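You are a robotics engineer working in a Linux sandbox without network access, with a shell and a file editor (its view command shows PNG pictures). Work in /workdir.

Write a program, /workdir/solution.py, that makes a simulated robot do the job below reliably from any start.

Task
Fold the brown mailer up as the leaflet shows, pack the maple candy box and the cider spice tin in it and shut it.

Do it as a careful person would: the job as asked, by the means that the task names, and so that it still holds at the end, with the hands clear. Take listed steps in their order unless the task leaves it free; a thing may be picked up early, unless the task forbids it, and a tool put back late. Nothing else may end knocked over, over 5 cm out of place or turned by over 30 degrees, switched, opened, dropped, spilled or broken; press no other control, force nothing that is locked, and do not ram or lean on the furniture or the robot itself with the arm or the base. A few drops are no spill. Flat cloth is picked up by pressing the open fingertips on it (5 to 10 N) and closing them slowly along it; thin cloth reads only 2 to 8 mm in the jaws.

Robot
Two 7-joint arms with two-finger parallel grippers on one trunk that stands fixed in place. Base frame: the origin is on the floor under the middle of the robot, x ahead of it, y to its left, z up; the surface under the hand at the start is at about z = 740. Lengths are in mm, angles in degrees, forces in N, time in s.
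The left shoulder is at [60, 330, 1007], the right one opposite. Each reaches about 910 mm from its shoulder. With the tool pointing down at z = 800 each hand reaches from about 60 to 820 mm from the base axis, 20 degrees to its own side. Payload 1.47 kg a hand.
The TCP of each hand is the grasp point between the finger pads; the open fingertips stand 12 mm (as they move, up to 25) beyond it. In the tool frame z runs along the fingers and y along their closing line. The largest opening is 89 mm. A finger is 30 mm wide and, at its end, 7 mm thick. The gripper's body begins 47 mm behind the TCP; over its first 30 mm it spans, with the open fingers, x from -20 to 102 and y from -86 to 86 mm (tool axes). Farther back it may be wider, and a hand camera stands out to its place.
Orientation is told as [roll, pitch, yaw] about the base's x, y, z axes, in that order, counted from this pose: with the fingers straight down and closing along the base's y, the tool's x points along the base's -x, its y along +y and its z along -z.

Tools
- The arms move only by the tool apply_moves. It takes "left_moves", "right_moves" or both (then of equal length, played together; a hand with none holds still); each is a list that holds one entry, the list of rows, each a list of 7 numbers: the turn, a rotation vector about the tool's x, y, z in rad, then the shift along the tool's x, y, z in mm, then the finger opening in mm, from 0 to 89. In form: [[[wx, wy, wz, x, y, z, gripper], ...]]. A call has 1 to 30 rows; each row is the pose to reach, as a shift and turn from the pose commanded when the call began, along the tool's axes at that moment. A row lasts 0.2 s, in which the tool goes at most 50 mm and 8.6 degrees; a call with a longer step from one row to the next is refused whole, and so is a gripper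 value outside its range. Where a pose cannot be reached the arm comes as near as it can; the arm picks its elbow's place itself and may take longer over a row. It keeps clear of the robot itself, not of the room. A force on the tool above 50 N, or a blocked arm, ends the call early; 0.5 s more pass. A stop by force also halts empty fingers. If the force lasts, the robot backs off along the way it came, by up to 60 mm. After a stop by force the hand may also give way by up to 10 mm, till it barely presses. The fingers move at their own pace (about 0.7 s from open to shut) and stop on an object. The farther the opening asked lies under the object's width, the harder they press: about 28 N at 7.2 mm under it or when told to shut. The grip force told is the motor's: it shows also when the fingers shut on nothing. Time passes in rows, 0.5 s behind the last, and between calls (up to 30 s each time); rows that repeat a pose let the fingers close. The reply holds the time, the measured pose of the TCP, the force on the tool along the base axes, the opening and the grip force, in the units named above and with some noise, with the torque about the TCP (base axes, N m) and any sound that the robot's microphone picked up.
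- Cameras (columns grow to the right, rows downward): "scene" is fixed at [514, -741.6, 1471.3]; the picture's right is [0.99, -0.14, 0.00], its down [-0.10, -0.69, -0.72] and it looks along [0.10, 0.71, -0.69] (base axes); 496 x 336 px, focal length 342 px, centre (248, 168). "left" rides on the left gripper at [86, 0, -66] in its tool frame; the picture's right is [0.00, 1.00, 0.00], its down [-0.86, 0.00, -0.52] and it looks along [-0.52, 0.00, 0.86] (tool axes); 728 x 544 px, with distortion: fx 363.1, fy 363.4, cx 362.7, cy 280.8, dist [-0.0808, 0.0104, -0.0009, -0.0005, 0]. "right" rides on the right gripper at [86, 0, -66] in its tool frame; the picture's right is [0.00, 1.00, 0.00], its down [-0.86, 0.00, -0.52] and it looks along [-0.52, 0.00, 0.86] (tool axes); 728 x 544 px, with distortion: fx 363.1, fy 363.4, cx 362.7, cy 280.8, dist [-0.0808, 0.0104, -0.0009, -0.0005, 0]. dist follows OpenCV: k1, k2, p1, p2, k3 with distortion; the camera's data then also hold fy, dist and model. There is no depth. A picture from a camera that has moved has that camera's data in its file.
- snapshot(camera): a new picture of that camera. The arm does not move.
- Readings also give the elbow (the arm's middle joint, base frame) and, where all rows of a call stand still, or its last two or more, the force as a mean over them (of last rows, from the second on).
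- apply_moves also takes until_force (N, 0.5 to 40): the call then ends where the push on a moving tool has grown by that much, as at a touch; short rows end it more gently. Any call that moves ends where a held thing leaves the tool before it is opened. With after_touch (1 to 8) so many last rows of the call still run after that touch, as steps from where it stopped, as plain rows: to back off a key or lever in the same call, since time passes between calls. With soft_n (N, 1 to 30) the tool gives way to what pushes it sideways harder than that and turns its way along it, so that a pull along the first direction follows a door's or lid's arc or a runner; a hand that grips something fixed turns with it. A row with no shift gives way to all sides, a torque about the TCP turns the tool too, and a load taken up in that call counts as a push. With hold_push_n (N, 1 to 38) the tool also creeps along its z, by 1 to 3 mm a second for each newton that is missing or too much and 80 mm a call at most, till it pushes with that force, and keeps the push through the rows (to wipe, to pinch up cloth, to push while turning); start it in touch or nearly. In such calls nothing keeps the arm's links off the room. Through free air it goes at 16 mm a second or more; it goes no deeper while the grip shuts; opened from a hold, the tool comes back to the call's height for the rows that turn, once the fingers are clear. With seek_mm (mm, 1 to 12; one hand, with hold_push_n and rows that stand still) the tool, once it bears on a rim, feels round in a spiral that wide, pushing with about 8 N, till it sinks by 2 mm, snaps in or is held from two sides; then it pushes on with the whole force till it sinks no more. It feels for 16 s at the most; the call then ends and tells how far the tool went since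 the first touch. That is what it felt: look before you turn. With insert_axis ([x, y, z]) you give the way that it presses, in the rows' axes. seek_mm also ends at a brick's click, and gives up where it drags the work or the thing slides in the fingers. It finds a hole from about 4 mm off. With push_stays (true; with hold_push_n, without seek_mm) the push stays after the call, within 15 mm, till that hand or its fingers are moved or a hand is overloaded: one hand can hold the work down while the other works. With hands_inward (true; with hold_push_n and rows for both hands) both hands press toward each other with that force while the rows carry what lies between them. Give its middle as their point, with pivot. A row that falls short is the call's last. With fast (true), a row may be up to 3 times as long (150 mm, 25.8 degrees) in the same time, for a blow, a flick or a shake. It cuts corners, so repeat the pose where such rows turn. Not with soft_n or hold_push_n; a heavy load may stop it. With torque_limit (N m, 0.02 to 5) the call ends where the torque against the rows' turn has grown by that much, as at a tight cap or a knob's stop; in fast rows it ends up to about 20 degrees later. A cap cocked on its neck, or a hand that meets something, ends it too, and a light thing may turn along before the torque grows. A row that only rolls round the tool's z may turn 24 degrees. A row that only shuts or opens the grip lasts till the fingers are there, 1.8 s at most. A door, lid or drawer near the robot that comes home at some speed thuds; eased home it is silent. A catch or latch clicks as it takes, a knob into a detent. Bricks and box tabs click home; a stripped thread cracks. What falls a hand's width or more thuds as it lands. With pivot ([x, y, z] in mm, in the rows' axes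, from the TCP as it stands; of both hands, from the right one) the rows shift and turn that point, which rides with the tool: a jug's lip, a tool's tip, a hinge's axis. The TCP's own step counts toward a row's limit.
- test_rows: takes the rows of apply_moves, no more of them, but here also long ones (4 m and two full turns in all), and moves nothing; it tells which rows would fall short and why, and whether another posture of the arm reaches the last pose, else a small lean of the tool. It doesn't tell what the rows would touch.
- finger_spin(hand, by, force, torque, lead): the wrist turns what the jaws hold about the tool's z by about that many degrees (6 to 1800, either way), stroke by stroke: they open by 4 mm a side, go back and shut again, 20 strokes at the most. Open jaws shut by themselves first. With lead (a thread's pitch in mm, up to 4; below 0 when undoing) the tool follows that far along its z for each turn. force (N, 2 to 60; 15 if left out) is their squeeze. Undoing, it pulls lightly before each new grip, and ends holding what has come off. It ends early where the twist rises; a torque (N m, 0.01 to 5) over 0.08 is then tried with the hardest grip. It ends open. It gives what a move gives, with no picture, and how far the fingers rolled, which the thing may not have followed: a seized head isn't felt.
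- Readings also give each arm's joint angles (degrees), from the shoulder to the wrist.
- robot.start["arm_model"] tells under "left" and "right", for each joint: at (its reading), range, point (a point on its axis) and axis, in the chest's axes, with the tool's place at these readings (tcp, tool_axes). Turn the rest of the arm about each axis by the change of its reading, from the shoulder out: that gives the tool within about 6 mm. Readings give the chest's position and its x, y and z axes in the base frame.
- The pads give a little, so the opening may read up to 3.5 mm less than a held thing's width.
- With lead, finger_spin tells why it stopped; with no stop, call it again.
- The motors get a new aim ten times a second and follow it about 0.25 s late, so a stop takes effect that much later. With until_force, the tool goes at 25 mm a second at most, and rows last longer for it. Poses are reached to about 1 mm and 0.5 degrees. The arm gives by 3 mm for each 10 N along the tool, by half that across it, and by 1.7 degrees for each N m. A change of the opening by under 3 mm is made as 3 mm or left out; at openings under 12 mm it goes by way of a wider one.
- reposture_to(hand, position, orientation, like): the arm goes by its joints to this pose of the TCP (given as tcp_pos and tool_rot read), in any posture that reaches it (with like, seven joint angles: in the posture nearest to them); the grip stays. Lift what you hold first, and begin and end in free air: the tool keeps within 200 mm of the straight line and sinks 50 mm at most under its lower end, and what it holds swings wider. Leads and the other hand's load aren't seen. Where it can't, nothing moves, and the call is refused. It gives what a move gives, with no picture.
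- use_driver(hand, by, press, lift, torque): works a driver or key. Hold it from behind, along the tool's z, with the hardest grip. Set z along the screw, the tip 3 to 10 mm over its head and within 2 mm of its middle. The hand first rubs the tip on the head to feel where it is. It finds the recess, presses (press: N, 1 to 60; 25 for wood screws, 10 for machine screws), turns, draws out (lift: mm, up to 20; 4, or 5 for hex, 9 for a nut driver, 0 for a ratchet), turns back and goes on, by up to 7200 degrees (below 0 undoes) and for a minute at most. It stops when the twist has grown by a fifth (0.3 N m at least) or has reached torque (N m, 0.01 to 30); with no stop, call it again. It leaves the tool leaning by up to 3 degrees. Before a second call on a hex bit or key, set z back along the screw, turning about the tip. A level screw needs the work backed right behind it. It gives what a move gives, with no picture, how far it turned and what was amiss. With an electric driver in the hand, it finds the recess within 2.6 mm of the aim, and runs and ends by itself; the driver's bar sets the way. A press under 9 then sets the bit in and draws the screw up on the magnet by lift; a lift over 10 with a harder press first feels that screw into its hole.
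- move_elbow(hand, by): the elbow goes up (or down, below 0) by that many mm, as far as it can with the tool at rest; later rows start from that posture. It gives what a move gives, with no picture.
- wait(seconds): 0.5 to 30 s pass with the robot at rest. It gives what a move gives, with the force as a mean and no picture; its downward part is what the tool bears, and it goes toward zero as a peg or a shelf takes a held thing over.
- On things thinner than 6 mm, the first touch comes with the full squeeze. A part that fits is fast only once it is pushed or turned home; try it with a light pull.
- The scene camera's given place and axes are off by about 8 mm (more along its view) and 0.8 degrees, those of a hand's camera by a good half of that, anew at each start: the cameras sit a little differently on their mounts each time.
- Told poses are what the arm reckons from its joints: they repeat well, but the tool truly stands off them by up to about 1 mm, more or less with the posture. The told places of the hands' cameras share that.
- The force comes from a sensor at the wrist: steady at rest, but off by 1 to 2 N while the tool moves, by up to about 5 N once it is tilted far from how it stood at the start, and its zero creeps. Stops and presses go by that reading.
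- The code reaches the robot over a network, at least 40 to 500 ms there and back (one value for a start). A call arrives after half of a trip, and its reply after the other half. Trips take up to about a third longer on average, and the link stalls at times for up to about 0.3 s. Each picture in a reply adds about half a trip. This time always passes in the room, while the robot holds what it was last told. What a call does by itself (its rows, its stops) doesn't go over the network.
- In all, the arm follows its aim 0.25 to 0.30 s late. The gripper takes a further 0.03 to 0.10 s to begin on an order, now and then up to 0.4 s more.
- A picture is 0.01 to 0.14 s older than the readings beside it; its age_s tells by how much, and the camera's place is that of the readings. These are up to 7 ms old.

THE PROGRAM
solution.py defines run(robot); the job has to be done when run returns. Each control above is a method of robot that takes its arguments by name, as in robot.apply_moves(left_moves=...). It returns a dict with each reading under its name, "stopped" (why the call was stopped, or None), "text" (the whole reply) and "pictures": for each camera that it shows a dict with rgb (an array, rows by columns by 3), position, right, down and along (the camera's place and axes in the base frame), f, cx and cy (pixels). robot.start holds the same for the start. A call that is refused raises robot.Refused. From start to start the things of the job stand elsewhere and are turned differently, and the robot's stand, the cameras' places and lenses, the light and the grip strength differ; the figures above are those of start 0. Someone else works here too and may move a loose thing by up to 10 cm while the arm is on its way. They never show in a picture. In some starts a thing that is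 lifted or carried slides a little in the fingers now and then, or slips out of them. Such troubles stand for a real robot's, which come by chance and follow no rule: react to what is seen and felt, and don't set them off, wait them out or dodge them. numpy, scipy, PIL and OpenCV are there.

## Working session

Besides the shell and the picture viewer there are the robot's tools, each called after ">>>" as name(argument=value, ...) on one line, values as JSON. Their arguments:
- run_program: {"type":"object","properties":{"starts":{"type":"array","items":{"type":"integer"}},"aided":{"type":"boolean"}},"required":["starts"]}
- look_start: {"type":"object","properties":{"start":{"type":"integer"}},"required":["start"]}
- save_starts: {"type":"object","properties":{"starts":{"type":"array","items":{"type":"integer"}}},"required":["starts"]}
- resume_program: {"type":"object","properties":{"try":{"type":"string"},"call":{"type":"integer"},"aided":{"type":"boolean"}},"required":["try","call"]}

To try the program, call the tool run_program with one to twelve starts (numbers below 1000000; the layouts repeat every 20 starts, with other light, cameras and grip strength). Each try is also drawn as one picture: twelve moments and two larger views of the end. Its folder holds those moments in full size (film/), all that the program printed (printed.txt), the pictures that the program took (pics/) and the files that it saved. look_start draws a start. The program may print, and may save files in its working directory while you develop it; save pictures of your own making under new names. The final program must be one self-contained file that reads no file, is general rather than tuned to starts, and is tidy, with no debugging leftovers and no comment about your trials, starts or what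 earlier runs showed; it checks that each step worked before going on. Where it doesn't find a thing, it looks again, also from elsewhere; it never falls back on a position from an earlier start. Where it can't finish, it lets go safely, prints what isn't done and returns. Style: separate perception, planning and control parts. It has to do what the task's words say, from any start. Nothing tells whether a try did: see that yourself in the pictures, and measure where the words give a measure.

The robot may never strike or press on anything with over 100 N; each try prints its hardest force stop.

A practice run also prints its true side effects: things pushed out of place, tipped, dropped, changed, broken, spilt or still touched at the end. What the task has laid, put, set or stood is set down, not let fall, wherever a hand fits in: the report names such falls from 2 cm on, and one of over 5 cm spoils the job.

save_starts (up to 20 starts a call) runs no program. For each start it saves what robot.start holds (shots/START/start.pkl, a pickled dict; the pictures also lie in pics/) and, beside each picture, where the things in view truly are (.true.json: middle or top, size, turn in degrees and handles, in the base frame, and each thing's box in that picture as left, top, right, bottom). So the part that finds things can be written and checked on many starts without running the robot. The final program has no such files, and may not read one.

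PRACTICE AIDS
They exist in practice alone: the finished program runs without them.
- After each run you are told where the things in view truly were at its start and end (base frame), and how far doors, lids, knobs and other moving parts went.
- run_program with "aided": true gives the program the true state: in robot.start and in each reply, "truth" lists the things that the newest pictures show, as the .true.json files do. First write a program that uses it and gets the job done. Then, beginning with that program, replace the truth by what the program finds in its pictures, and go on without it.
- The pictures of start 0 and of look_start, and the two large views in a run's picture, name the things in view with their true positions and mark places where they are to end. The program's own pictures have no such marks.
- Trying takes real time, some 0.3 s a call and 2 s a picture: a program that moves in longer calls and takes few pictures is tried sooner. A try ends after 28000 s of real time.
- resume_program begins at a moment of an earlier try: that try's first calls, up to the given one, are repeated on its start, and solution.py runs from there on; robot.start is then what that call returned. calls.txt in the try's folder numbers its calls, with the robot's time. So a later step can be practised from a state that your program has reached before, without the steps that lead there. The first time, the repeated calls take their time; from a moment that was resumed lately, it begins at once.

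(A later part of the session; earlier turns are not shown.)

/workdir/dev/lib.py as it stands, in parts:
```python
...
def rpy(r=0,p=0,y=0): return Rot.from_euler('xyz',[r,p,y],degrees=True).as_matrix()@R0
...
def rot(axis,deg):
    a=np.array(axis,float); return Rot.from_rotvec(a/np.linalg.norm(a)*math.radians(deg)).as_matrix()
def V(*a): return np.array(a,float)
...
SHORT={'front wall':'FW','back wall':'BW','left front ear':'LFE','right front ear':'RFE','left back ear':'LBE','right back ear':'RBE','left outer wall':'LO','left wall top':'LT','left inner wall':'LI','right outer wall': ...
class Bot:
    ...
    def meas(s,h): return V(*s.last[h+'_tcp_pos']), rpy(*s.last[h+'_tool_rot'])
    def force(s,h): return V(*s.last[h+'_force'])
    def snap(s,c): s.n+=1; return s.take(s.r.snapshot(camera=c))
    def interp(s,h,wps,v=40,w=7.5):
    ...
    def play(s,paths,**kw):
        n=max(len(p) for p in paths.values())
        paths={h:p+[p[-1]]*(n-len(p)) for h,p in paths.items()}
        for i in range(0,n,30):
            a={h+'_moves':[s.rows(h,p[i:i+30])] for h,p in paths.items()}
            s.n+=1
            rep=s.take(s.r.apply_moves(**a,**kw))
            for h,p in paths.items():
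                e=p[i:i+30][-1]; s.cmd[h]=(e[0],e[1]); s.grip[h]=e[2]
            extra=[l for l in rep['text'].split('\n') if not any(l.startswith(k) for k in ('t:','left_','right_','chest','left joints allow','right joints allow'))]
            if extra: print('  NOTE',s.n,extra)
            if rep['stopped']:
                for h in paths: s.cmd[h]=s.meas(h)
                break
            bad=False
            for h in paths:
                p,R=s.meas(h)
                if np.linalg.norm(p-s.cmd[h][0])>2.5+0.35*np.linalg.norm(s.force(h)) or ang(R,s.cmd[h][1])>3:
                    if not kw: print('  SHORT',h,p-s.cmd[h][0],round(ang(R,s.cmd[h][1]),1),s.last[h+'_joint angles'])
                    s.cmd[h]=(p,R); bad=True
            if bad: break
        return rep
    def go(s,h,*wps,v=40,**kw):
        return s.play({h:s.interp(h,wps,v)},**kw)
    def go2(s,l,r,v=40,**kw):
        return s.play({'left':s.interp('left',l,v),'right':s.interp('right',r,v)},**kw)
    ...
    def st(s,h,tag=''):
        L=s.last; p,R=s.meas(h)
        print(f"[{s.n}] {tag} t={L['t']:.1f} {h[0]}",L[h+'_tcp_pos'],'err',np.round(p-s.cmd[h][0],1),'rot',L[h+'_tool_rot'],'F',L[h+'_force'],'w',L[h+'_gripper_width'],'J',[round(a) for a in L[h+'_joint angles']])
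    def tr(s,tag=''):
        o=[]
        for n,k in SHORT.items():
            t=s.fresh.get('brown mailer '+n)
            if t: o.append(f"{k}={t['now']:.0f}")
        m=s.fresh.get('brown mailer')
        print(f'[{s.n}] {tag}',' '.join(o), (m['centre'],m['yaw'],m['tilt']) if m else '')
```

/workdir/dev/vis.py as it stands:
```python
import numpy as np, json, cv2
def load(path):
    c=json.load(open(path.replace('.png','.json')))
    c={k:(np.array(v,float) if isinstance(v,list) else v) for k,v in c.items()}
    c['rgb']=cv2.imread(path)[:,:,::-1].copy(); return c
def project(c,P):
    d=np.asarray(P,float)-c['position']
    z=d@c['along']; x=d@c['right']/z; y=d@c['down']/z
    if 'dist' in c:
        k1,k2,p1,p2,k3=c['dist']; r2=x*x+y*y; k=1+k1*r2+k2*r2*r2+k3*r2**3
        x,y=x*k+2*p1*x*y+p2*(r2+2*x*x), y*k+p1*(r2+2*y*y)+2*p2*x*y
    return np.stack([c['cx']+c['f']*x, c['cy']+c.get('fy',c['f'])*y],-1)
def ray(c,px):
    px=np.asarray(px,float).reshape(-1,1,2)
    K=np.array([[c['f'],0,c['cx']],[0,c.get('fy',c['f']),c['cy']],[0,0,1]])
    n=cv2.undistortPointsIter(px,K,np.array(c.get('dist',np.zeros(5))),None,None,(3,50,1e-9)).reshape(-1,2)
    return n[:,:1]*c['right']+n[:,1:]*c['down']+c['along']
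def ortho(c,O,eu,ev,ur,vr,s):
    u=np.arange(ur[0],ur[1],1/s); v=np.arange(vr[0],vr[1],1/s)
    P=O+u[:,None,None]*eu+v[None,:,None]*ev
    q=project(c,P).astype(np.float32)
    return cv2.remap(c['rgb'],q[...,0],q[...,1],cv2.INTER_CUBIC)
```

View /workdir/pics/a.png

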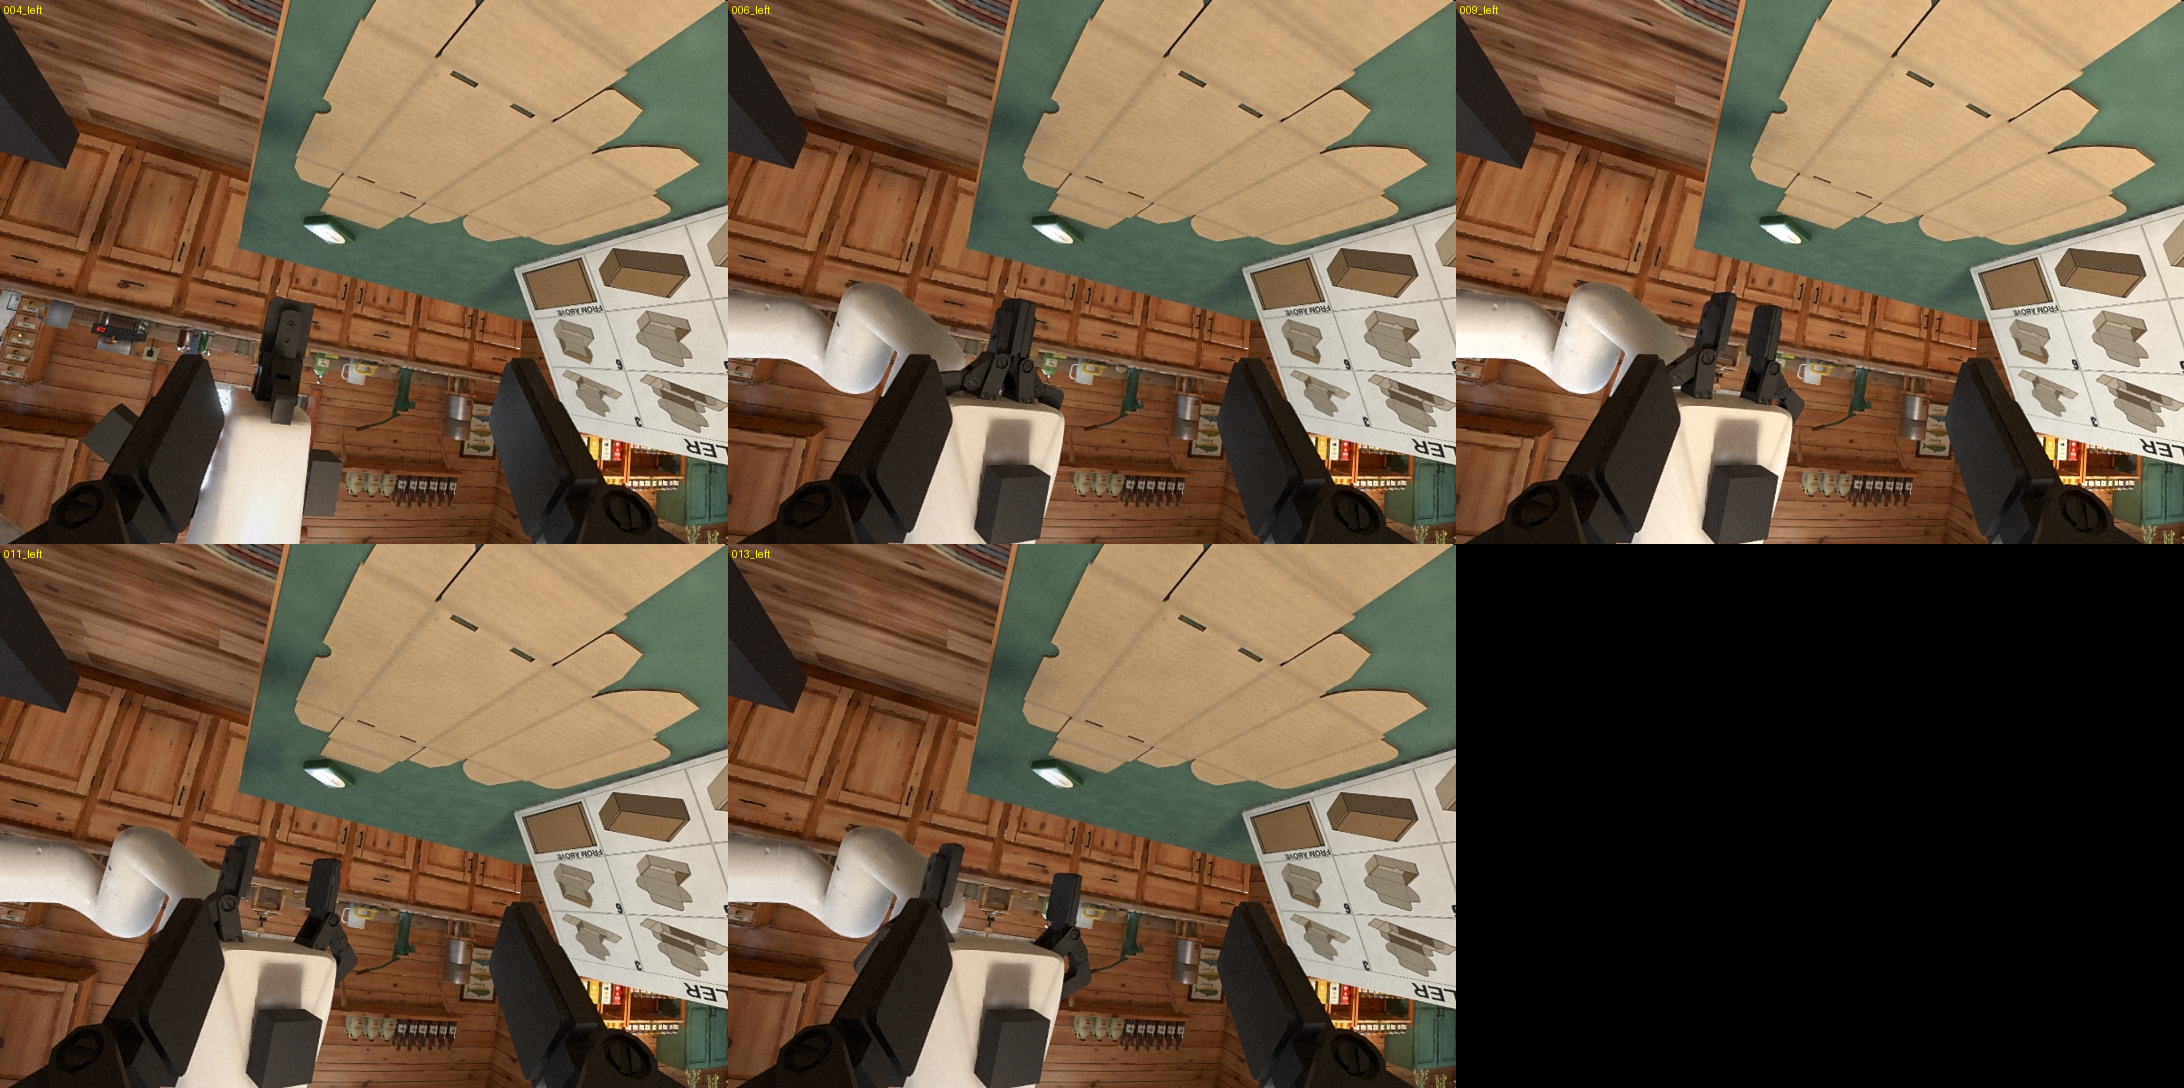

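```bash
cd /workdir; head -20 runs/005_start0/printed.txt | cut -c1-330; python3 - <<'EOF'
import sys; sys.path.insert(0,'dev')
from vis import *
out=[]
for f,(eu,ev) in [('004',((0,0,-1),(1,0,0))),('006',((0,0,-1),(1,0,0))),('013',((0,0,-1),(1,0,0)))]:
    c=load(f'runs/005_start0/pics/{f}_left.png')
    s=4
    im=ortho(c,np.array([500,-100+(0 if f=='004' else 10),940.]),np.array(eu,float),np.array(ev,float),(-130,40),(-80,80),s).copy()
    im=(255*(im/255.)**0.55).astype(np.uint8)
    for u in range(-120,40,20):
        y=int(round((u+130)*s)); cv2.line(im,(0,y),(im.shape[1],y),(90,90,250),1); cv2.putText(im,str(u),(0,y),0,0.5,(255,255,0))
    for v in range(-60,80,20):
        x=int(round((v+80)*s)); cv2.line(im,(x,0),(x,im.shape[0]),(90,90,250),1); cv2.putText(im,str(v),(x,12),0,0.5,(255,255,0))
    out.append(im)
cv2.imwrite('pics/a.png',np.hstack(out)[:,:,::-1])
EOF
```

```text
  NOTE 2 ['left hand out of reach, approached as far as the arm can: row 11 (row 11: joint 2, 7 at its end (1 is at the shoulder); short by 3.0 mm and 4.0 degrees)']
  SHORT left [-1.3 26.5 10.1] 25.8 [125.2, -115.7, -65.6, 130.1, -89.3, 78.3, -175.7]
[3]  t=6.4 l [498.7, 66.5, 970.1] err [0. 0. 0.] rot [-12.7, -45.1, -59.5] F [-0.1, 0.1, -0.3] w 88.8 J [125, -116, -66, 130, -89, 78, -176]
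[3]  t=6.4 r [499.7, -101.0, 940.2] err [-0.3 -1.   0.2] rot [0.2, 0.1, 0.0] F [0.1, 0.1, 0.0] w 0.0 J [141, -19, -107, 113, -20, 63, -138]
  NOTE 4 ['right hand out of reach, approached as far as the arm can: row 10 (row 10: joint 7 at its end (1 is at the shoulder); short by 0.0 mm and 3.0 degrees)']
  SHORT right [-1.1  0.3 -0.7] 18.3 [151.9, -98.4, -56.7, 106.9, -89.0, 124.3, -175.2]
[5]  t=10.0 r [498.9, -99.7, 939.3] err [0. 0. 0.] rot [-0.2, 0.1, 71.7] F [0.1, 0.1, -0.1] w 0.0 J [152, -98, -57, 107, -89, 124, -175]
[7]  t=11.8 r [498.9, -99.7, 939.4] err [0.  0.  0.1] rot [-0.2, 0.1, 71.7] F [0.1, 0.1, -0.1] w 30.0 J [152, -98, -57, 107, -89, 124, -175]
[9]  t=13.3 r [498.9, -99.7, 939.4] err [0.  0.  0.1] rot [-0.2, 0.1, 71.7] F [0.2, 0.0, -0.1] w 60.0 J [152, -98, -57, 107, -89, 124, -175]
[11]  t=15.1 r [498.9, -99.7, 939.4] err [0.  0.  0.1] rot [-0.2, 0.1, 71.7] F [0.1, 0.0, -0.1] w 88.8 J [152, -98, -57, 107, -89, 124, -175]
  NOTE 12 ['left hand out of reach, approached as far as the arm can: row 1 (row 1: joint 2, 7 at its end (1 is at the shoulder); short by 33.0 mm and 7.0 degrees)']
  SHORT left [  -2.3 -132.4  -28.5] 25.8 [125.0, -115.7, -65.5, 130.3, -89.1, 78.4, -175.7]
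  NOTE 14 ["stopped in row 10 (right hand): the force on the tool changed by as much as was asked; the commanded pose now lies on the row's line, as far along as the tool got"]
[14] touch 0 t=21.9 r [559.4, -139.7, 766.7] err [0. 0. 0.] rot [0.0, 0.4, 0.0] F [0.0, 0.0, 0.6] w 0.0 J [139, -97, -84, 107, -95, 98, -115]
[14]  t=23.0 r [559.4, -139.7, 766.7] err [0. 0. 0.] rot [0.0, 0.4, 0.0] F [-0.2, -0.1, 0.4] w 0.0 J [139, -97, -84, 107, -95, 98, -115]
[15]  t=23.8 r [559.5, -139.9, 786.2] err [ 0.1 -0.2 -0.5] rot [0.1, 0.4, 0.0] F [0.1, -0.1, -0.1] w 0.0 J [139, -95, -83, 106, -93, 99, -115]
  NOTE 17 ["stopped in row 10 (right hand): the force on the tool changed by as much as was asked; the commanded pose now lies on the row's line, as far along as the tool got"]
[17] touch 30 t=27.8 r [559.6, -139.9, 767.1] err [0. 0. 0.] rot [0.0, -0.1, 0.1] F [-0.4, 0.0, 0.5] w 30.0 J [138, -97, -84, 107, -95, 97, -115]
[17]  t=28.9 r [559.6, -139.9, 767.2] err [0.  0.  0.1] rot [0.0, -0.1, 0.1] F [-0.3, 0.0, 0.4] w 30.0 J [138, -97, -84, 107, -95, 97, -115]
[18]  t=29.9 r [559.8, -140.2, 786.9] err [ 0.2 -0.3 -0.2] rot [0.0, -0.1, 0.1] F [0.0, 0.1, -0.1] w 30.0 J [139, -95, -83, 107, -93, 98, -115]
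```

View /workdir/pics/a.png

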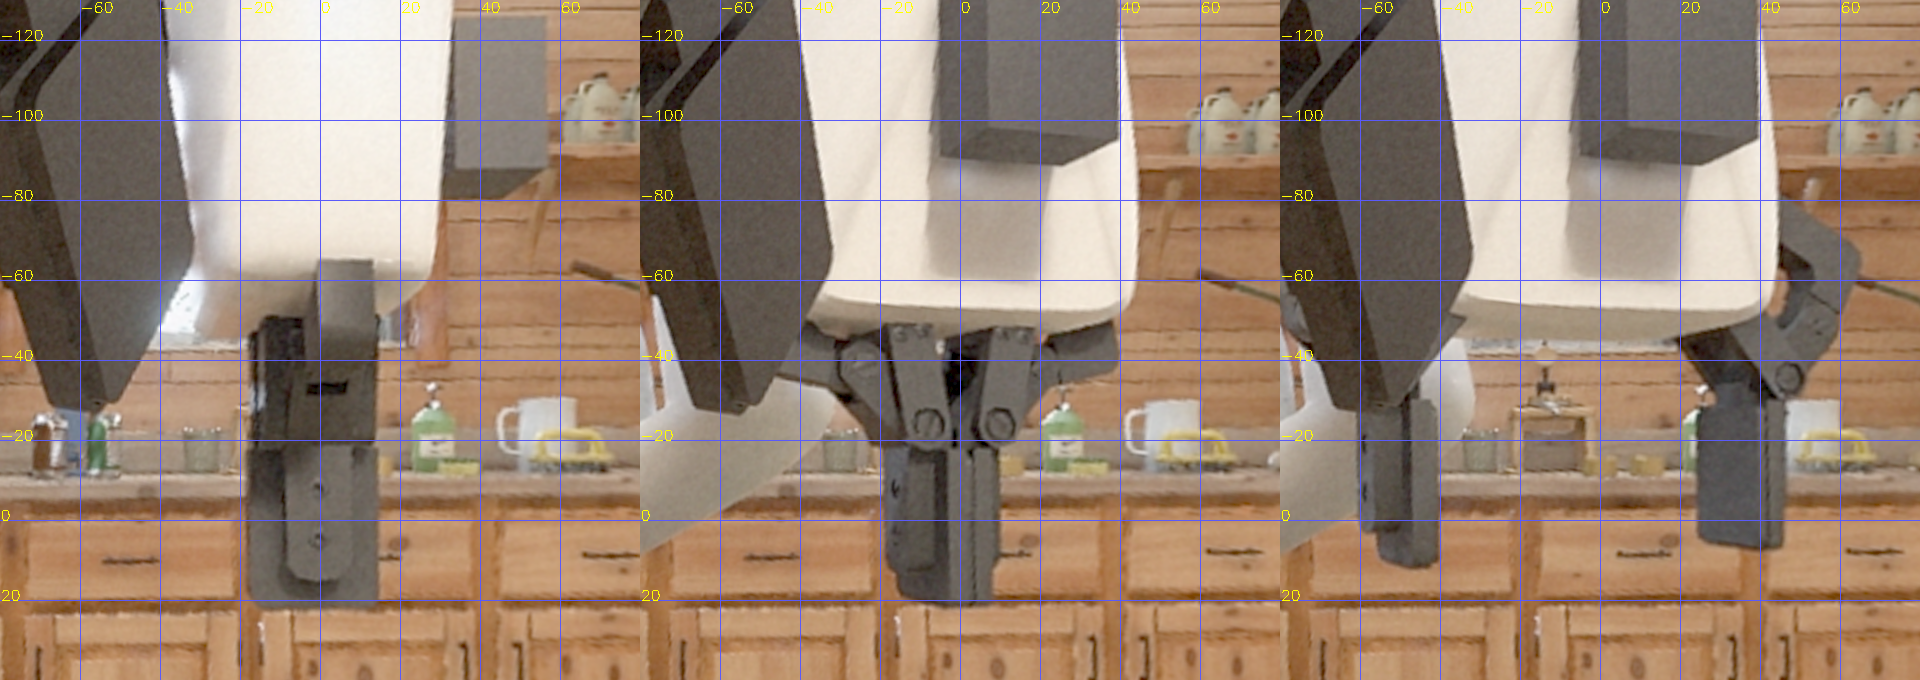

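```bash
cd /workdir; cat >> dev/lib.py <<'EOF'

def reach_of(g): return float(np.interp(g,[0,15,30,45,60,75,89],[23.8,24.3,24.1,22.8,20.4,16.6,11.5]))
class Frame:
    """box frame: u to the back, v to the left, w up from the table top"""
    def __init__(s,x,y,yaw,z=740.): s.C=V(x,y,z); s.yaw=yaw; s.R=rot(Z,yaw)
    def p(s,u,v,w): return s.C+s.R@V(u,v,w)
    def inv(s,p): return s.R.T@(np.array(p)-s.C)
    def tip(s,u,v,w,R,g=0,sp=None):
        Rw=s.R@R
        wp=(s.p(u,v,w)-reach_of(g)*Rw[:,2],Rw,g)
        return wp if sp is None else wp+(sp,)
    def where(s,b,h):
        p,R=b.meas(h); return s.inv(p+reach_of(b.grip[h])*R[:,2])
def true_frame(b):
    T=b.fresh; m=T['brown mailer']; yaw=m['yaw']+90
    A=[];B=[]
    for n,uv in {'front wall':(-54,0),'back wall':(54,0),'left outer wall':(0,98),'right outer wall':(0,-98)}.items():
        t=T.get('brown mailer '+n)
        if t: A.append(uv); B.append(t['pivot'][:2])
    A.append((0,0)); B.append(m['centre'][:2])
    A=np.array(A,float);B=np.array(B,float)
    if len(A)>=4:
        a=A-A.mean(0); c=B-B.mean(0); y2=math.degrees(math.atan2((a[:,0]*c[:,1]-a[:,1]*c[:,0]).sum(),(a*c).sum()))
        yaw=float(np.clip(y2,yaw-.5,yaw+.5))
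    C=B.mean(0)-(rot(Z,yaw)[:2,:2]@A.mean(0))
    print('frame',C,round(yaw,1))
    return Frame(C[0],C[1],yaw)
def rep(b,F,h,tag=''):
    L=b.last
    print(f"[{b.n}] {tag} {h[0]} tip",F.where(b,h),'F',F.R.T@b.force(h),'w',L[h+'_gripper_width'])
def up(b,h,dz,v=40): return b.go(h,(b.cmd[h][0]+[0,0,dz],None,None),v=v)
EOF
sed -i "s/if extra: print('  NOTE',s.n,extra)/extra=[l.split('; the commanded')[0].replace('the force on the tool changed by as much as was asked','touch') for l in extra]\n            if extra: print('  NOTE',s.n,extra)/" dev/lib.py
cat > solution.py <<'EOF'
import sys
sys.path.insert(0,'/workdir/dev')
from lib import *
def run(robot):
    b=Bot(robot); F=true_frame(b)
    RH=rot(X,-25)@rpy(0,0,0)
    RP=rot(X,0)@rpy(0,0,0)
    b.go2([F.tip(25,45,150,RH),F.tip(25,45,20,RH)],[F.tip(-140,-50,150,RP),F.tip(-140,-50,15,RP)])
    b.st('left'); b.st('right')
    b.go('left',F.tip(25,45,-5,RH,0,3),until_force=5); rep(b,F,'left')
    b.go('left',(b.cmd['left'][0]-[0,0,4],None,None,2)); rep(b,F,'left')
    b.go('right',F.tip(-140,-50,-5,RP,0,3),until_force=2); rep(b,F,'right')
    w0=F.where(b,'right')[2]+0.7
    b.go('right',F.tip(-135,-50,w0,RP)); rep(b,F,'right')
    b.go('right',F.tip(-120,-50,w0,RP,0,1),until_force=2); rep(b,F,'right')
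    u0=F.where(b,'right')[0]
    R=59
    for a,pre in [(0,1),(3,1.2),(6,1.4),(10,1.6),(15,1.8),(20,2),(30,2),(40,2),(50,2),(60,2)]:
        r=math.radians(a)
        b.go('right',F.tip(u0+pre+R*(1-math.cos(r)),-50,w0+R*math.sin(r),RP,0,2)); rep(b,F,'right',a); b.tr()
    b.snap('right'); b.tr(); b.snap('scene')
EOF
```

```text
(no output)
```

>>> run_program(starts=[0], aided=true)

```text
start 0: the program ran to its end; ended at 27 s after 18 calls; force stops 0; side effects: gift box is still touched; picture: runs/006_start0/film.png
truly, at the start (base frame, mm): brown mailer middle [600.0, -109.0, 741.0], turned -91.0 degrees; maple candy box middle [568.0, 284.0, 748.0], turned -34.0 degrees; brown mailer inside top [604.0, -109.0, 743.0], turned -91.0 degrees; cider spice tin middle [582.0, -384.0, 748.0], turned -41.0 degrees; brown mailer right front ear middle [516.0, -226.0, 741.0], turned to -0.0 degrees (shut 90.0, open 0.0); brown mailer right inner wall middle [597.0, -302.0, 741.0], turned to 0.0 degrees (shut 90.0, open 0.0); brown mailer right wall top middle [597.0, -270.0, 741.0], turned to 0.0 degrees (shut 90.0, open 0.0); brown mailer right outer wall middle [598.0, -237.0, 741.0], turned to -0.0 degrees (shut 90.0, open 0.0); brown mailer front wall middle [517.0, -108.0, 741.0], turned to 0.0 degrees (shut 90.0, open 0.0); brown mailer right back ear middle [680.0, -229.0, 741.0], turned to 0.0 degrees (shut 90.0, open 0.0); brown mailer back wall middle [684.0, -111.0, 741.0], turned to -0.0 degrees (shut 90.0, open 0.0); brown mailer left front ear middle [520.0, 11.0, 741.0], turned to -0.0 degrees (shut 90.0, open 0.0); brown mailer right lid wing middle [764.0, -221.0, 741.0], turned to 0.0 degrees (shut 90.0, open 0.0); brown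 mailer left inner wall middle [604.0, 84.0, 741.0], turned to 0.0 degrees (shut 90.0, open 0.0); brown mailer left wall top middle [603.0, 52.0, 741.0], turned to 0.0 degrees (shut 90.0, open 0.0); brown mailer left outer wall middle [603.0, 19.0, 741.0], turned to -0.0 degrees (shut 90.0, open 0.0)
truly, at the end (base frame, mm): brown mailer middle [603.0, -110.0, 741.0], turned -90.0 degrees; maple candy box middle [568.0, 284.0, 748.0], turned -34.0 degrees; brown mailer inside top [607.0, -110.0, 743.0], turned -90.0 degrees; cider spice tin middle [582.0, -384.0, 748.0], turned -41.0 degrees; brown mailer left outer wall middle [604.0, 18.0, 742.0], turned to 0.0 degrees (shut 90.0, open 0.0); brown mailer back wall middle [687.0, -110.0, 741.0], turned to -0.0 degrees (shut 90.0, open 0.0); brown mailer front wall middle [520.0, -109.0, 741.0], turned to -0.0 degrees (shut 90.0, open 0.0); brown mailer left back ear middle [686.0, 8.0, 742.0], turned to 0.0 degrees (shut 90.0, open 0.0); brown mailer right front ear middle [520.0, -228.0, 742.0], turned to 0.0 degrees (shut 90.0, open 0.0); brown mailer left wall top middle [604.0, 51.0, 742.0], turned to -0.0 degrees (shut 90.0, open 0.0); brown mailer left front ear middle [522.0, 9.0, 742.0], turned to 0.0 degrees (shut 90.0, open 0.0); brown mailer left inner wall middle [604.0, 83.0, 742.0], turned to -0.0 degrees (shut 90.0, open 0.0); brown mailer right outer wall middle [603.0, -238.0, 742.0], turned to 0.0 degrees (shut 90.0, open 0.0); brown mailer left lid wing middle [770.0, -2.0, 742.0], turned to 0.0 degrees (shut 90.0, open 0.0); brown mailer lid middle [769.0, -111.0, 741.0], turned to 0.0 degrees (shut 90.0, open 0.0); brown mailer right wall top middle [602.0, -271.0, 742.0], turned to -0.0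 degrees (shut 90.0, open 0.0)
truly, parts that move: brown mailer right front ear turns from 90 (shut) to 0 (open) degrees: -0 at the start, -0 to -0 on the way, 0 at the end; brown mailer right inner wall turns from 90 (shut) to 0 (open) degrees: 0 at the start, 0 to 0 on the way, 0 at the end; brown mailer right wall top turns from 90 (shut) to 0 (open) degrees: 0 at the start, 0 to 0 on the way, -0 at the end; brown mailer right outer wall turns from 90 (shut) to 0 (open) degrees: -0 at the start, -0 to -0 on the way, 0 at the end; brown mailer front wall turns from 90 (shut) to 0 (open) degrees: 0 at the start, 0 to 0 on the way, -0 at the end; brown mailer right back ear turns from 90 (shut) to 0 (open) degrees: 0 at the start, 0 to 0 on the way, 0 at the end; brown mailer back wall turns from 90 (shut) to 0 (open) degrees: -0 at the start, -0 to -0 on the way, -0 at the end; brown mailer left front ear turns from 90 (shut) to 0 (open) degrees: -0 at the start, -0 to -0 on the way, 0 at the end
4.0, 782.7] err [-0.2  0.5  1.1] rot [-24.9, 0.2, -1.2] F [0.0, 0.6, 0.0] w 0.0 J [28, 48, 1, 82, 32, 43, -175]
[1]  t=3.9 r [458.7, -156.1, 778.5] err [-0.3  0.1 -0.3] rot [0.0, 0.2, -1.0] F [0.0, 0.1, 0.1] w 0.0 J [147, -24, -124, 134, -34, 37, -131]
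  NOTE 2 ['stopped in row 9 (left hand): touch']
[2]  l tip [25.6 44.8  6.3] F [-0.5 -0.1  1.4] w 0.0
[3]  l tip [25.3 44.9  5.8] F [-2.3  1.2  5.9] w 0.0
  NOTE 4 ['stopped in row 7 (right hand): touch']
[4]  r tip [-140.6  -50.     0.3] F [-0.1 -0.3  0.6] w 0.0
[5]  r tip [-134.7  -50.3    0.3] F [-0.   0.2 -0.1] w 0.0
  NOTE 6 ['stopped in row 12 (right hand): touch']
[6]  r tip [-125.2  -50.5    0.7] F [-0.1  0.1 -0.1] w 0.0
[7] 0 r tip [-124.3  -49.3    0.9] F [ 0.   0.  -0.1] w 0.0
[7]  FW=-0 BW=-0 LFE=0 RFE=0 LBE=0 LO=0 LT=-0 LI=-0 RO=0 RT=-0 LID=0 LW=0 ([603.0, -110.0, 742.0], -90.0, 0)
[8] 3 r tip [-124.3  -49.6    4.4] F [-0.1  0.1 -0.1] w 0.0
[8]  FW=0 BW=0 LFE=0 RFE=0 LBE=0 LO=0 LT=-0 LI=-0 RO=0 RT=-0 LID=0 LW=0 ([603.0, -110.0, 742.0], -90.0, 0)
[9] 6 r tip [-124.3  -49.5    7. ] F [ 0.1  0.1 -0.2] w 0.0
[9]  FW=-0 BW=0 LFE=0 RFE=0 LBE=0 LO=0 LT=-0 LI=-0 RO=0 RT=-0 LID=0 LW=0 ([603.0, -110.0, 742.0], -90.0, 0)
[10] 10 r tip [-123.2  -49.7   11.5] F [-0.2  0.1 -0.1] w 0.0
[10]  FW=-0 BW=0 LFE=0 RFE=0 LBE=0 LO=0 LT=-0 LI=-0 RO=0 RT=-0 LID=0 LW=0 ([603.0, -110.0, 742.0], -90.0, 0)
[11] 15 r tip [-122.1  -49.5   16.4] F [-0.1  0.2 -0.2] w 0.0
[11]  FW=-0 BW=-0 LFE=0 RFE=0 LBE=0 LO=0 LT=-0 LI=-0 RO=0 RT=-0 LID=0 LW=0 ([603.0, -110.0, 742.0], -90.0, 0)
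[12] 20 r tip [-120.   -49.7   21.1] F [-0.1 -0.  -0.2] w 0.0
[12]  FW=-0 BW=-0 LFE=0 RFE=0 LBE=0 LO=0 LT=-0 LI=-0 RO=0 RT=-0 LID=0 LW=0 ([603.0, -110.0, 741.0], -90.0, 0)
[13] 30 r tip [-115.8  -49.4   30.7] F [ 0.   0.  -0.1] w 0.0
[13]  FW=-0 BW=-0 LFE=0 RFE=0 LBE=0 LO=0 LT=-0 LI=-0 RO=0 RT=-0 LID=0 LW=0 ([603.0, -110.0, 741.0], -90.0, 0)
[14] 40 r tip [-110.   -49.6   39.4] F [-0.1 -0.  -0.2] w 0.0
[14]  FW=-0 BW=-0 LFE=0 RFE=0 LBE=0 LO=0 LT=-0 LI=-0 RO=0 RT=-0 LID=0 LW=0 ([603.0, -110.0, 741.0], -90.0, 0)
[15] 50 r tip [-102.4  -50.3   46.4] F [ 0.1  0.1 -0.1] w 0.0
[15]  FW=-0 BW=-0 LFE=0 RFE=0 LBE=0 LO=0 LT=-0 LI=-0 RO=0 RT=-0 LID=0 LW=0 ([603.0, -110.0, 741.0], -90.0, 0)
[16] 60 r tip [-94.6 -50.   52.1] F [-0.1  0.4  0. ] w 0.0
[16]  FW=-0 BW=-0 LFE=0 RFE=0 LBE=0 LO=0 LT=-0 LI=-0 RO=0 RT=-0 LID=0 LW=0 ([603.0, -110.0, 741.0], -90.0, 0)
[17]  FW=-0 BW=-0 LFE=0 RFE=0 LBE=0 LO=0 LT=-0 LI=-0 RO=0 RT=-0 LID=0 LW=0 ([603.0, -110.0, 741.0], -90.0, 0)
```

```bash
cd /workdir; cat >> dev/lib.py <<'EOF'
def shift(b,h,d,v=40,**kw): return b.go(h,(b.cmd[h][0]+d,None,None),v=v,**kw)
def press(b,h,N,d=-Z,k=0.4,tol=1.5,maxstep=5):
    for i in range(8):
        f=-b.force(h)@d
        if abs(f-N)<tol: break
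        shift(b,h,d*float(np.clip((N-f)*k,-maxstep,maxstep)),v=3)
    return -b.force(h)@d
def A(b,k):
    for n,s in SHORT.items():
        if s==k:
            t=b.fresh.get('brown mailer '+n); return None if t is None else t['now']
EOF
cat > solution.py <<'EOF'
import sys
sys.path.insert(0,'/workdir/dev')
from lib import *
def run(robot):
    b=Bot(robot); F=true_frame(b)
    RH=rot(X,-20)@rpy(0,0,10)
    RP=rot(X,0)@rpy(0,0,0)
    b.go2([F.tip(35,45,150,RH),F.tip(35,45,15,RH)],[F.tip(-140,-30,150,RP),F.tip(-140,-30,10,RP)])
    b.go('left',F.tip(35,45,-5,RH,0,3),until_force=5)
    press(b,'left',25); rep(b,F,'left')
    b.go('right',F.tip(-140,-30,-5,RP,0,3),until_force=2); rep(b,F,'right')
    w0=F.where(b,'right')[2]+0.3
    b.go('right',F.tip(-131,-30,w0,RP)); rep(b,F,'right')
    u=-131
    for i in range(12):
        u+=1
        b.go('right',F.tip(u,-30,w0,RP)); rep(b,F,'right',u)
        if b.force('right')[0]<-5: break
    R=59;pre=0
    for a in [2,4,7,10,15,20,25,30,35,40,50,60]:
        r=math.radians(a)
        b.go('right',F.tip(u+pre+R*(1-math.cos(r)),-30,w0+R*math.sin(r),RP,0,2)); rep(b,F,'right',(a,round(pre,1),A(b,'FW')))
        f=-(F.R.T@b.force('right'))[0]
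        pre+=np.clip((5-f)*0.25,-1.5,1.2)
    b.snap('right'); b.tr(); b.snap('scene')
EOF
```

```text
(no output)
```

>>> run_program(starts=[0], aided=true)

```text
start 0: the program ran to its end; ended at 38 s after 35 calls; force stops 0; side effects: gift box is still touched; picture: runs/007_start0/film.png
truly, at the start (base frame, mm): brown mailer middle [600.0, -109.0, 741.0], turned -91.0 degrees; maple candy box middle [568.0, 284.0, 748.0], turned -34.0 degrees; brown mailer inside top [604.0, -109.0, 743.0], turned -91.0 degrees; cider spice tin middle [582.0, -384.0, 748.0], turned -41.0 degrees; brown mailer right front ear middle [516.0, -226.0, 741.0], turned to -0.0 degrees (shut 90.0, open 0.0); brown mailer right inner wall middle [597.0, -302.0, 741.0], turned to 0.0 degrees (shut 90.0, open 0.0); brown mailer right wall top middle [597.0, -270.0, 741.0], turned to 0.0 degrees (shut 90.0, open 0.0); brown mailer right outer wall middle [598.0, -237.0, 741.0], turned to -0.0 degrees (shut 90.0, open 0.0); brown mailer front wall middle [517.0, -108.0, 741.0], turned to 0.0 degrees (shut 90.0, open 0.0); brown mailer right back ear middle [680.0, -229.0, 741.0], turned to 0.0 degrees (shut 90.0, open 0.0); brown mailer back wall middle [684.0, -111.0, 741.0], turned to -0.0 degrees (shut 90.0, open 0.0); brown mailer left front ear middle [520.0, 11.0, 741.0], turned to -0.0 degrees (shut 90.0, open 0.0); brown mailer right lid wing middle [764.0, -221.0, 741.0], turned to 0.0 degrees (shut 90.0, open 0.0); brown mailer left inner wall middle [604.0, 84.0, 741.0], turned to 0.0 degrees (shut 90.0, open 0.0); brown mailer left wall top middle [603.0, 52.0, 741.0], turned to 0.0 degrees (shut 90.0, open 0.0); brown mailer left outer wall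 middle [603.0, 19.0, 741.0], turned to -0.0 degrees (shut 90.0, open 0.0)
truly, at the end (base frame, mm): brown mailer middle [608.0, -112.0, 741.0], turned -89.0 degrees; maple candy box middle [568.0, 284.0, 748.0], turned -34.0 degrees; brown mailer inside top [612.0, -112.0, 743.0], turned -89.0 degrees; cider spice tin middle [582.0, -384.0, 748.0], turned -41.0 degrees; brown mailer front wall middle [525.0, -113.0, 742.0], turned to 0.2 degrees (shut 90.0, open 0.0); brown mailer back wall middle [692.0, -111.0, 741.0], turned to -0.0 degrees (shut 90.0, open 0.0); brown mailer left outer wall middle [606.0, 16.0, 742.0], turned to 0.0 degrees (shut 90.0, open 0.0); brown mailer left back ear middle [689.0, 7.0, 742.0], turned to 0.0 degrees (shut 90.0, open 0.0); brown mailer left wall top middle [606.0, 49.0, 742.0], turned to -0.0 degrees (shut 90.0, open 0.0); brown mailer right front ear middle [527.0, -232.0, 742.0], turned to 0.0 degrees (shut 90.0, open 0.0); brown mailer left front ear middle [524.0, 5.0, 742.0], turned to 0.0 degrees (shut 90.0, open 0.0); brown mailer left inner wall middle [606.0, 81.0, 742.0], turned to -0.0 degrees (shut 90.0, open 0.0); brown mailer lid middle [773.0, -110.0, 742.0], turned to 0.0 degrees (shut 90.0, open 0.0); brown mailer left lid wing middle [773.0, -2.0, 742.0], turned to 0.0 degrees (shut 90.0, open 0.0); brown mailer right outer wall middle [610.0, -240.0, 742.0], turned to 0.0 degrees (shut 90.0, open 0.0); brown mailer right wall top middle [610.0, -273.0, 742.0], turned to -0.0 degrees (shut 90.0, open 0.0)
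truly, parts that move: brown mailer right front ear turns from 90 (shut) to 0 (open) degrees: -0 at the start, -0 to -0 on the way, 0 at the end; brown mailer right inner wall turns from 90 (shut) to 0 (open) degrees: 0 at the start, 0 to 0 on the way, 0 at the end; brown mailer right wall top turns from 90 (shut) to 0 (open) degrees: 0 at the start, 0 to 0 on the way, -0 at the end; brown mailer right outer wall turns from 90 (shut) to 0 (open) degrees: -0 at the start, -0 to -0 on the way, 0 at the end; brown mailer front wall turns from 90 (shut) to 0 (open) degrees: 0 at the start, 0 to 0.2 on the way, 0.2 at the end; brown mailer right back ear turns from 90 (shut) to 0 (open) degrees: 0 at the start, 0 to 0 on the way, 0 at the end; brown mailer back wall turns from 90 (shut) to 0 (open) degrees: -0 at the start, -0 to 0.5 on the way, -0 at the end; brown mailer left front ear turns from 90 (shut) to 0 (open) degrees: -0 at the start, -0 to -0 on the way, 0 at the end
frame [ 600. -109.] -1.1
  NOTE 2 ['stopped in row 6 (left hand): touch']
  SHORT left [-0.2  0.   8.5] 0.4 [33.0, 51.9, -4.6, 76.7, 30.1, 44.9, -161.0]
[7]  l tip [38.  43.9  4.9] F [-8.5  5.4 24. ] w 0.0
  NOTE 8 ['stopped in row 5 (right hand): touch']
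[8]  r tip [-140.4  -30.3    1.1] F [-0.6 -0.4  1.7] w 0.0
[9]  r tip [-131.6  -28.9    1. ] F [-0.3  0.2  0.5] w 0.0
[10] -130 r tip [-130.6  -29.1    1.1] F [0.1 0.  0.1] w 0.0
[11] -129 r tip [-129.5  -29.6    1.1] F [-0.   0.1  0. ] w 0.0
[12] -128 r tip [-128.6  -29.4    1.2] F [0. 0. 0.] w 0.0
[13] -127 r tip [-127.8  -29.4    1.1] F [-0.1 -0.  -0.1] w 0.0
[14] -126 r tip [-126.8  -29.9    1.3] F [-0.2  0.2 -0.1] w 0.0
[15] -125 r tip [-126.   -29.7    1.1] F [-0.3 -0.  -0.1] w 0.0
[16] -124 r tip [-124.7  -29.7    1.2] F [-0.2  0.1 -0.1] w 0.0
[17] -123 r tip [-123.8  -29.8    1.3] F [0. 0. 0.] w 0.0
[18] -122 r tip [-122.6  -29.6    1. ] F [-0.9 -0.4 -0.2] w 0.0
[19] -121 r tip [-121.9  -29.5    1. ] F [-1.7 -0.2  0.1] w 0.0
[20] -120 r tip [-120.8  -30.1    0.9] F [-2.  -1.1  0.3] w 0.0
[21] -119 r tip [-120.3  -29.7    1. ] F [-2.  -0.5 -0.2] w 0.0
[22] (2, 0, 0.1) r tip [-119.5  -29.5    3.3] F [-1.8 -0.7 -0.5] w 0.0
[23] (4, np.float64(0.8), 0.2) r tip [-118.9  -29.7    4.7] F [-1.9 -0.3 -0.3] w 0.0
[24] (7, np.float64(1.6), 0.2) r tip [-117.5  -29.4    7.9] F [-0.   0.1 -0.1] w 0.0
[25] (10, np.float64(2.8), 0.2) r tip [-115.6  -29.5   11.3] F [-0.2  0.2 -0.1] w 0.0
[26] (15, np.float64(4.0), 0.2) r tip [-113.1  -29.5   16.9] F [-0.1  0.2  0. ] w 0.0
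[27] (20, np.float64(5.2), 0.2) r tip [-111.   -29.9   21. ] F [-0.1  0.2  0. ] w 0.0
[28] (25, np.float64(6.4), 0.2) r tip [-107.8  -29.    25.5] F [-0.1  0.1 -0.2] w 0.0
[29] (30, np.float64(7.6), 0.2) r tip [-103.7  -29.7   30.4] F [-0.   0.2 -0.2] w 0.0
[30] (35, np.float64(8.8), 0.2) r tip [-99.6 -29.2  35.2] F [-0.   0.2 -0.1] w 0.0
[31] (40, np.float64(10.0), 0.2) r tip [-95.5 -29.7  39.2] F [-0.3  0.2  0. ] w 0.0
[32] (50, np.float64(11.2), 0.2) r tip [-87.3 -29.7  46.5] F [-0.   0.1 -0.1] w 0.0
[33] (60, np.float64(12.4), 0.2) r tip [-77.5 -29.6  52.1] F [-0.1  0.1  0. ] w 0.0
[34]  FW=0 BW=-0 LFE=0 RFE=0 LBE=0 LO=0 LT=-0 LI=-0 RO=0 RT=-0 LID=0 LW=0 ([608.0, -112.0, 741.0], -89.0, 0)
```

```bash
cd /workdir; sed -i 's/>2.5+0.35\*np.linalg.norm(s.force(h))/>3+0.6*np.linalg.norm(s.force(h))/' dev/lib.py
cat > solution.py <<'EOF'
import sys
sys.path.insert(0,'/workdir/dev')
from lib import *
def lift(b,F,RP,g,ustart,v,N,amax=60):
    b.go('right',F.tip(ustart,v,10,RP,g))
    b.go('right',F.tip(ustart,v,-5,RP,g,3),until_force=2); rep(b,F,'right')
    w0=F.where(b,'right')[2]-0.2
    u=ustart+4
    for i in range(14):
        b.go('right',F.tip(u,v,w0,RP,g)); 
        f=-(F.R.T@b.force('right'))[0]
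        if f>0.5: rep(b,F,'right',round(u,1))
        if f>N-1: break
        u+=float(np.clip((N-f)*0.3,0.7,2))
    R=59;pre=0
    for a in [1,2,4,7,10,15,20,25,30,35,40,50,60]:
        if a>amax: break
        r=math.radians(a)
        b.go('right',F.tip(u+pre+R*(1-math.cos(r)),v,w0+R*math.sin(r),RP,g,2)); rep(b,F,'right',(a,round(pre,1),A(b,'FW')))
        f=-(F.R.T@b.force('right'))[0]
        if f<0.5: return False
        pre+=float(np.clip((N*math.cos(r)**2-f)*0.25,-1.5,1.2))
    return True
def run(robot):
    b=Bot(robot); F=true_frame(b)
    RH=rpy(0,0,270)
    RP=rpy(0,0,0)
    b.go2([F.tip(0,70,200,rpy(0,0,135),89),F.tip(0,70,150,RH,89),F.tip(0,70,15,RH,89)],[F.tip(-140,-40,150,RP),F.tip(-140,-40,10,RP)])
    b.st('left')
    b.go('left',F.tip(0,70,-5,RH,89,3),until_force=5)
    press(b,'left',30,k=0.3); rep(b,F,'left'); b.tr()
    lift(b,F,RP,0,-138,-40,8)
    b.snap('right'); b.tr(); b.snap('scene')
EOF
```

```text
(no output)
```

>>> run_program(starts=[0], aided=true)

```text
start 0: the program ran to its end; ended at 37 s after 33 calls; force stops 0; side effects: gift box is still touched; picture: runs/008_start0/film.png
truly, at the start (base frame, mm): brown mailer middle [600.0, -109.0, 741.0], turned -91.0 degrees; maple candy box middle [568.0, 284.0, 748.0], turned -34.0 degrees; brown mailer inside top [604.0, -109.0, 743.0], turned -91.0 degrees; cider spice tin middle [582.0, -384.0, 748.0], turned -41.0 degrees; brown mailer right front ear middle [516.0, -226.0, 741.0], turned to -0.0 degrees (shut 90.0, open 0.0); brown mailer right inner wall middle [597.0, -302.0, 741.0], turned to 0.0 degrees (shut 90.0, open 0.0); brown mailer right wall top middle [597.0, -270.0, 741.0], turned to 0.0 degrees (shut 90.0, open 0.0); brown mailer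 right outer wall middle [598.0, -237.0, 741.0], turned to -0.0 degrees (shut 90.0, open 0.0); brown mailer front wall middle [517.0, -108.0, 741.0], turned to 0.0 degrees (shut 90.0, open 0.0); brown mailer right back ear middle [680.0, -229.0, 741.0], turned to 0.0 degrees (shut 90.0, open 0.0); brown mailer back wall middle [684.0, -111.0, 741.0], turned to -0.0 degrees (shut 90.0, open 0.0); brown mailer left front ear middle [520.0, 11.0, 741.0], turned to -0.0 degrees (shut 90.0, open 0.0); brown mailer right lid wing middle [764.0, -221.0, 741.0], turned to 0.0 degrees (shut 90.0, open 0.0); brown mailer left inner wall middle [604.0, 84.0, 741.0], turned to 0.0 degrees (shut 90.0, open 0.0); brown mailer left wall top middle [603.0, 52.0, 741.0], turned to 0.0 degrees (shut 90.0, open 0.0); brown mailer left outer wall middle [603.0, 19.0, 741.0], turned to -0.0 degrees (shut 90.0, open 0.0)
truly, at the end (base frame, mm): brown mailer middle [614.0, -112.0, 741.0], turned -87.0 degrees; maple candy box middle [568.0, 284.0, 748.0], turned -34.0 degrees; brown mailer inside top [618.0, -111.0, 743.0], turned -87.0 degrees; cider spice tin middle [582.0, -384.0, 748.0], turned -41.0 degrees; brown mailer left outer wall middle [607.0, 16.0, 742.0], turned to 0.0 degrees (shut 90.0, open 0.0); brown mailer front wall middle [531.0, -116.0, 742.0], turned to 1.2 degrees (shut 90.0, open 0.0); brown mailer left wall top middle [605.0, 49.0, 742.0], turned to -0.0 degrees (shut 90.0, open 0.0); brown mailer left front ear middle [526.0, 2.0, 742.0], turned to 0.0 degrees (shut 90.0, open 0.0); brown mailer left back ear middle [690.0, 11.0, 742.0], turned to 0.0 degrees (shut 90.0, open 0.0); brown mailer right front ear middle [539.0, -235.0, 742.0], turned to 0.0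 degrees (shut 90.0, open 0.0); brown mailer back wall middle [698.0, -107.0, 742.0], turned to 0.0 degrees (shut 90.0, open 0.0); brown mailer left inner wall middle [603.0, 81.0, 742.0], turned to -0.0 degrees (shut 90.0, open 0.0); brown mailer right outer wall middle [621.0, -239.0, 742.0], turned to 0.0 degrees (shut 90.0, open 0.0); brown mailer left lid wing middle [774.0, 6.0, 742.0], turned to 0.0 degrees (shut 90.0, open 0.0); brown mailer lid middle [779.0, -102.0, 742.0], turned to -0.0 degrees (shut 90.0, open 0.0); brown mailer right wall top middle [623.0, -272.0, 742.0], turned to -0.0 degrees (shut 90.0, open 0.0)
truly, parts that move: brown mailer right front ear turns from 90 (shut) to 0 (open) degrees: -0 at the start, -0 to -0 on the way, 0 at the end; brown mailer right inner wall turns from 90 (shut) to 0 (open) degrees: 0 at the start, 0 to 0 on the way, 0 at the end; brown mailer right wall top turns from 90 (shut) to 0 (open) degrees: 0 at the start, 0 to 0 on the way, -0 at the end; brown mailer right outer wall turns from 90 (shut) to 0 (open) degrees: -0 at the start, -0 to -0 on the way, 0 at the end; brown mailer front wall turns from 90 (shut) to 0 (open) degrees: 0 at the start, 0 to 1.2 on the way, 1.2 at the end; brown mailer right back ear turns from 90 (shut) to 0 (open) degrees: 0 at the start, 0 to 0 on the way, 0 at the end; brown mailer back wall turns from 90 (shut) to 0 (open) degrees: -0 at the start, -0 to -0 on the way, 0 at the end; brown mailer left front ear turns from 90 (shut) to 0 (open) degrees: -0 at the start, -0 to -0 on the way, 0 at the end
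frame [ 600. -109.] -1.1
[2]  t=9.2 l [601.5, -38.6, 767.5] err [0.1 0.4 1. ] rot [-0.1, -0.1, -91.0] F [0.7, -0.2, -0.4] w 88.8 J [56, 55, -33, 75, 32, 58, 107]
  NOTE 3 ['stopped in row 6 (left hand): touch']
[11]  l tip [ 2.4 69.6  3.5] F [-9.   4.8 29.9] w 89.6
[11]  FW=0 BW=-0 LFE=0 RFE=0 LBE=0 LO=0 LT=-0 LI=-0 RO=-0 RT=0 LID=-0 LW=0 ([601.0, -110.0, 741.0], -91.0, 0)
  NOTE 13 ['stopped in row 5 (right hand): touch']
[13]  r tip [-138.   -40.6    1. ] F [-0.3 -0.1  0.5] w 0.0
[14] -134 r tip [-134.5  -39.3    1.1] F [-2.  -0.1  3.1] w 0.0
[15] -132.2 r tip [-132.5  -39.7    0.8] F [-1.1 -0.1  2.9] w 0.0
[16] -130.2 r tip [-130.5  -39.2    1. ] F [-2.2 -0.9  3.8] w 0.0
[17] -128.5 r tip [-128.7  -39.     1. ] F [-2.3 -0.1  3.5] w 0.0
[18] -126.7 r tip [-126.8  -39.     0.9] F [-1.8 -0.1  2.9] w 0.0
[19] -124.9 r tip [-125.3  -39.2    1. ] F [-3.3  0.1  4.1] w 0.0
[20] -123.5 r tip [-124.1  -39.4    0.9] F [-3.5 -0.6  4.7] w 0.0
[21] -122.1 r tip [-123.2  -39.5    1. ] F [-3.6 -0.2  4.1] w 0.0
[22] -120.8 r tip [-122.3  -39.5    0.9] F [-3.7  0.   4. ] w 0.0
[23] -119.5 r tip [-121.3  -39.5    1.1] F [-4.5 -1.4  4.9] w 0.0
[24] -118.5 r tip [-120.6  -39.5    0.9] F [-4.7  0.   4.6] w 0.0
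[25] -117.5 r tip [-118.6  -39.5    1. ] F [-4.6 -1.3  4.2] w 0.0
[26] -116.4 r tip [-117.6  -39.8    0.9] F [-4.2 -0.2  3.8] w 0.0
[27] -115.3 r tip [-116.7  -39.3    1.2] F [-4.3 -1.2  4.4] w 0.0
[28] (1, 0, 0.0) r tip [-115.2  -40.3    0.9] F [-2.9 -1.   1.7] w 0.0
[29] (2, 1.2, 0.1) r tip [-113.9  -40.1    1.6] F [-2.3 -1.3 -0.4] w 0.0
[30] (4, 2.4, 0.8) r tip [-112.2  -39.3    3.9] F [-2.  -1.  -0.7] w 0.0
[31] (7, 3.6, 1.2) r tip [-110.5  -39.2    8.1] F [ 0.1  0.2 -0.1] w 0.0
[32]  FW=1 BW=0 LFE=0 RFE=0 LBE=0 LO=0 LT=-0 LI=-0 RO=0 RT=-0 LID=-0 LW=0 ([614.0, -112.0, 741.0], -87.0, 0)
```

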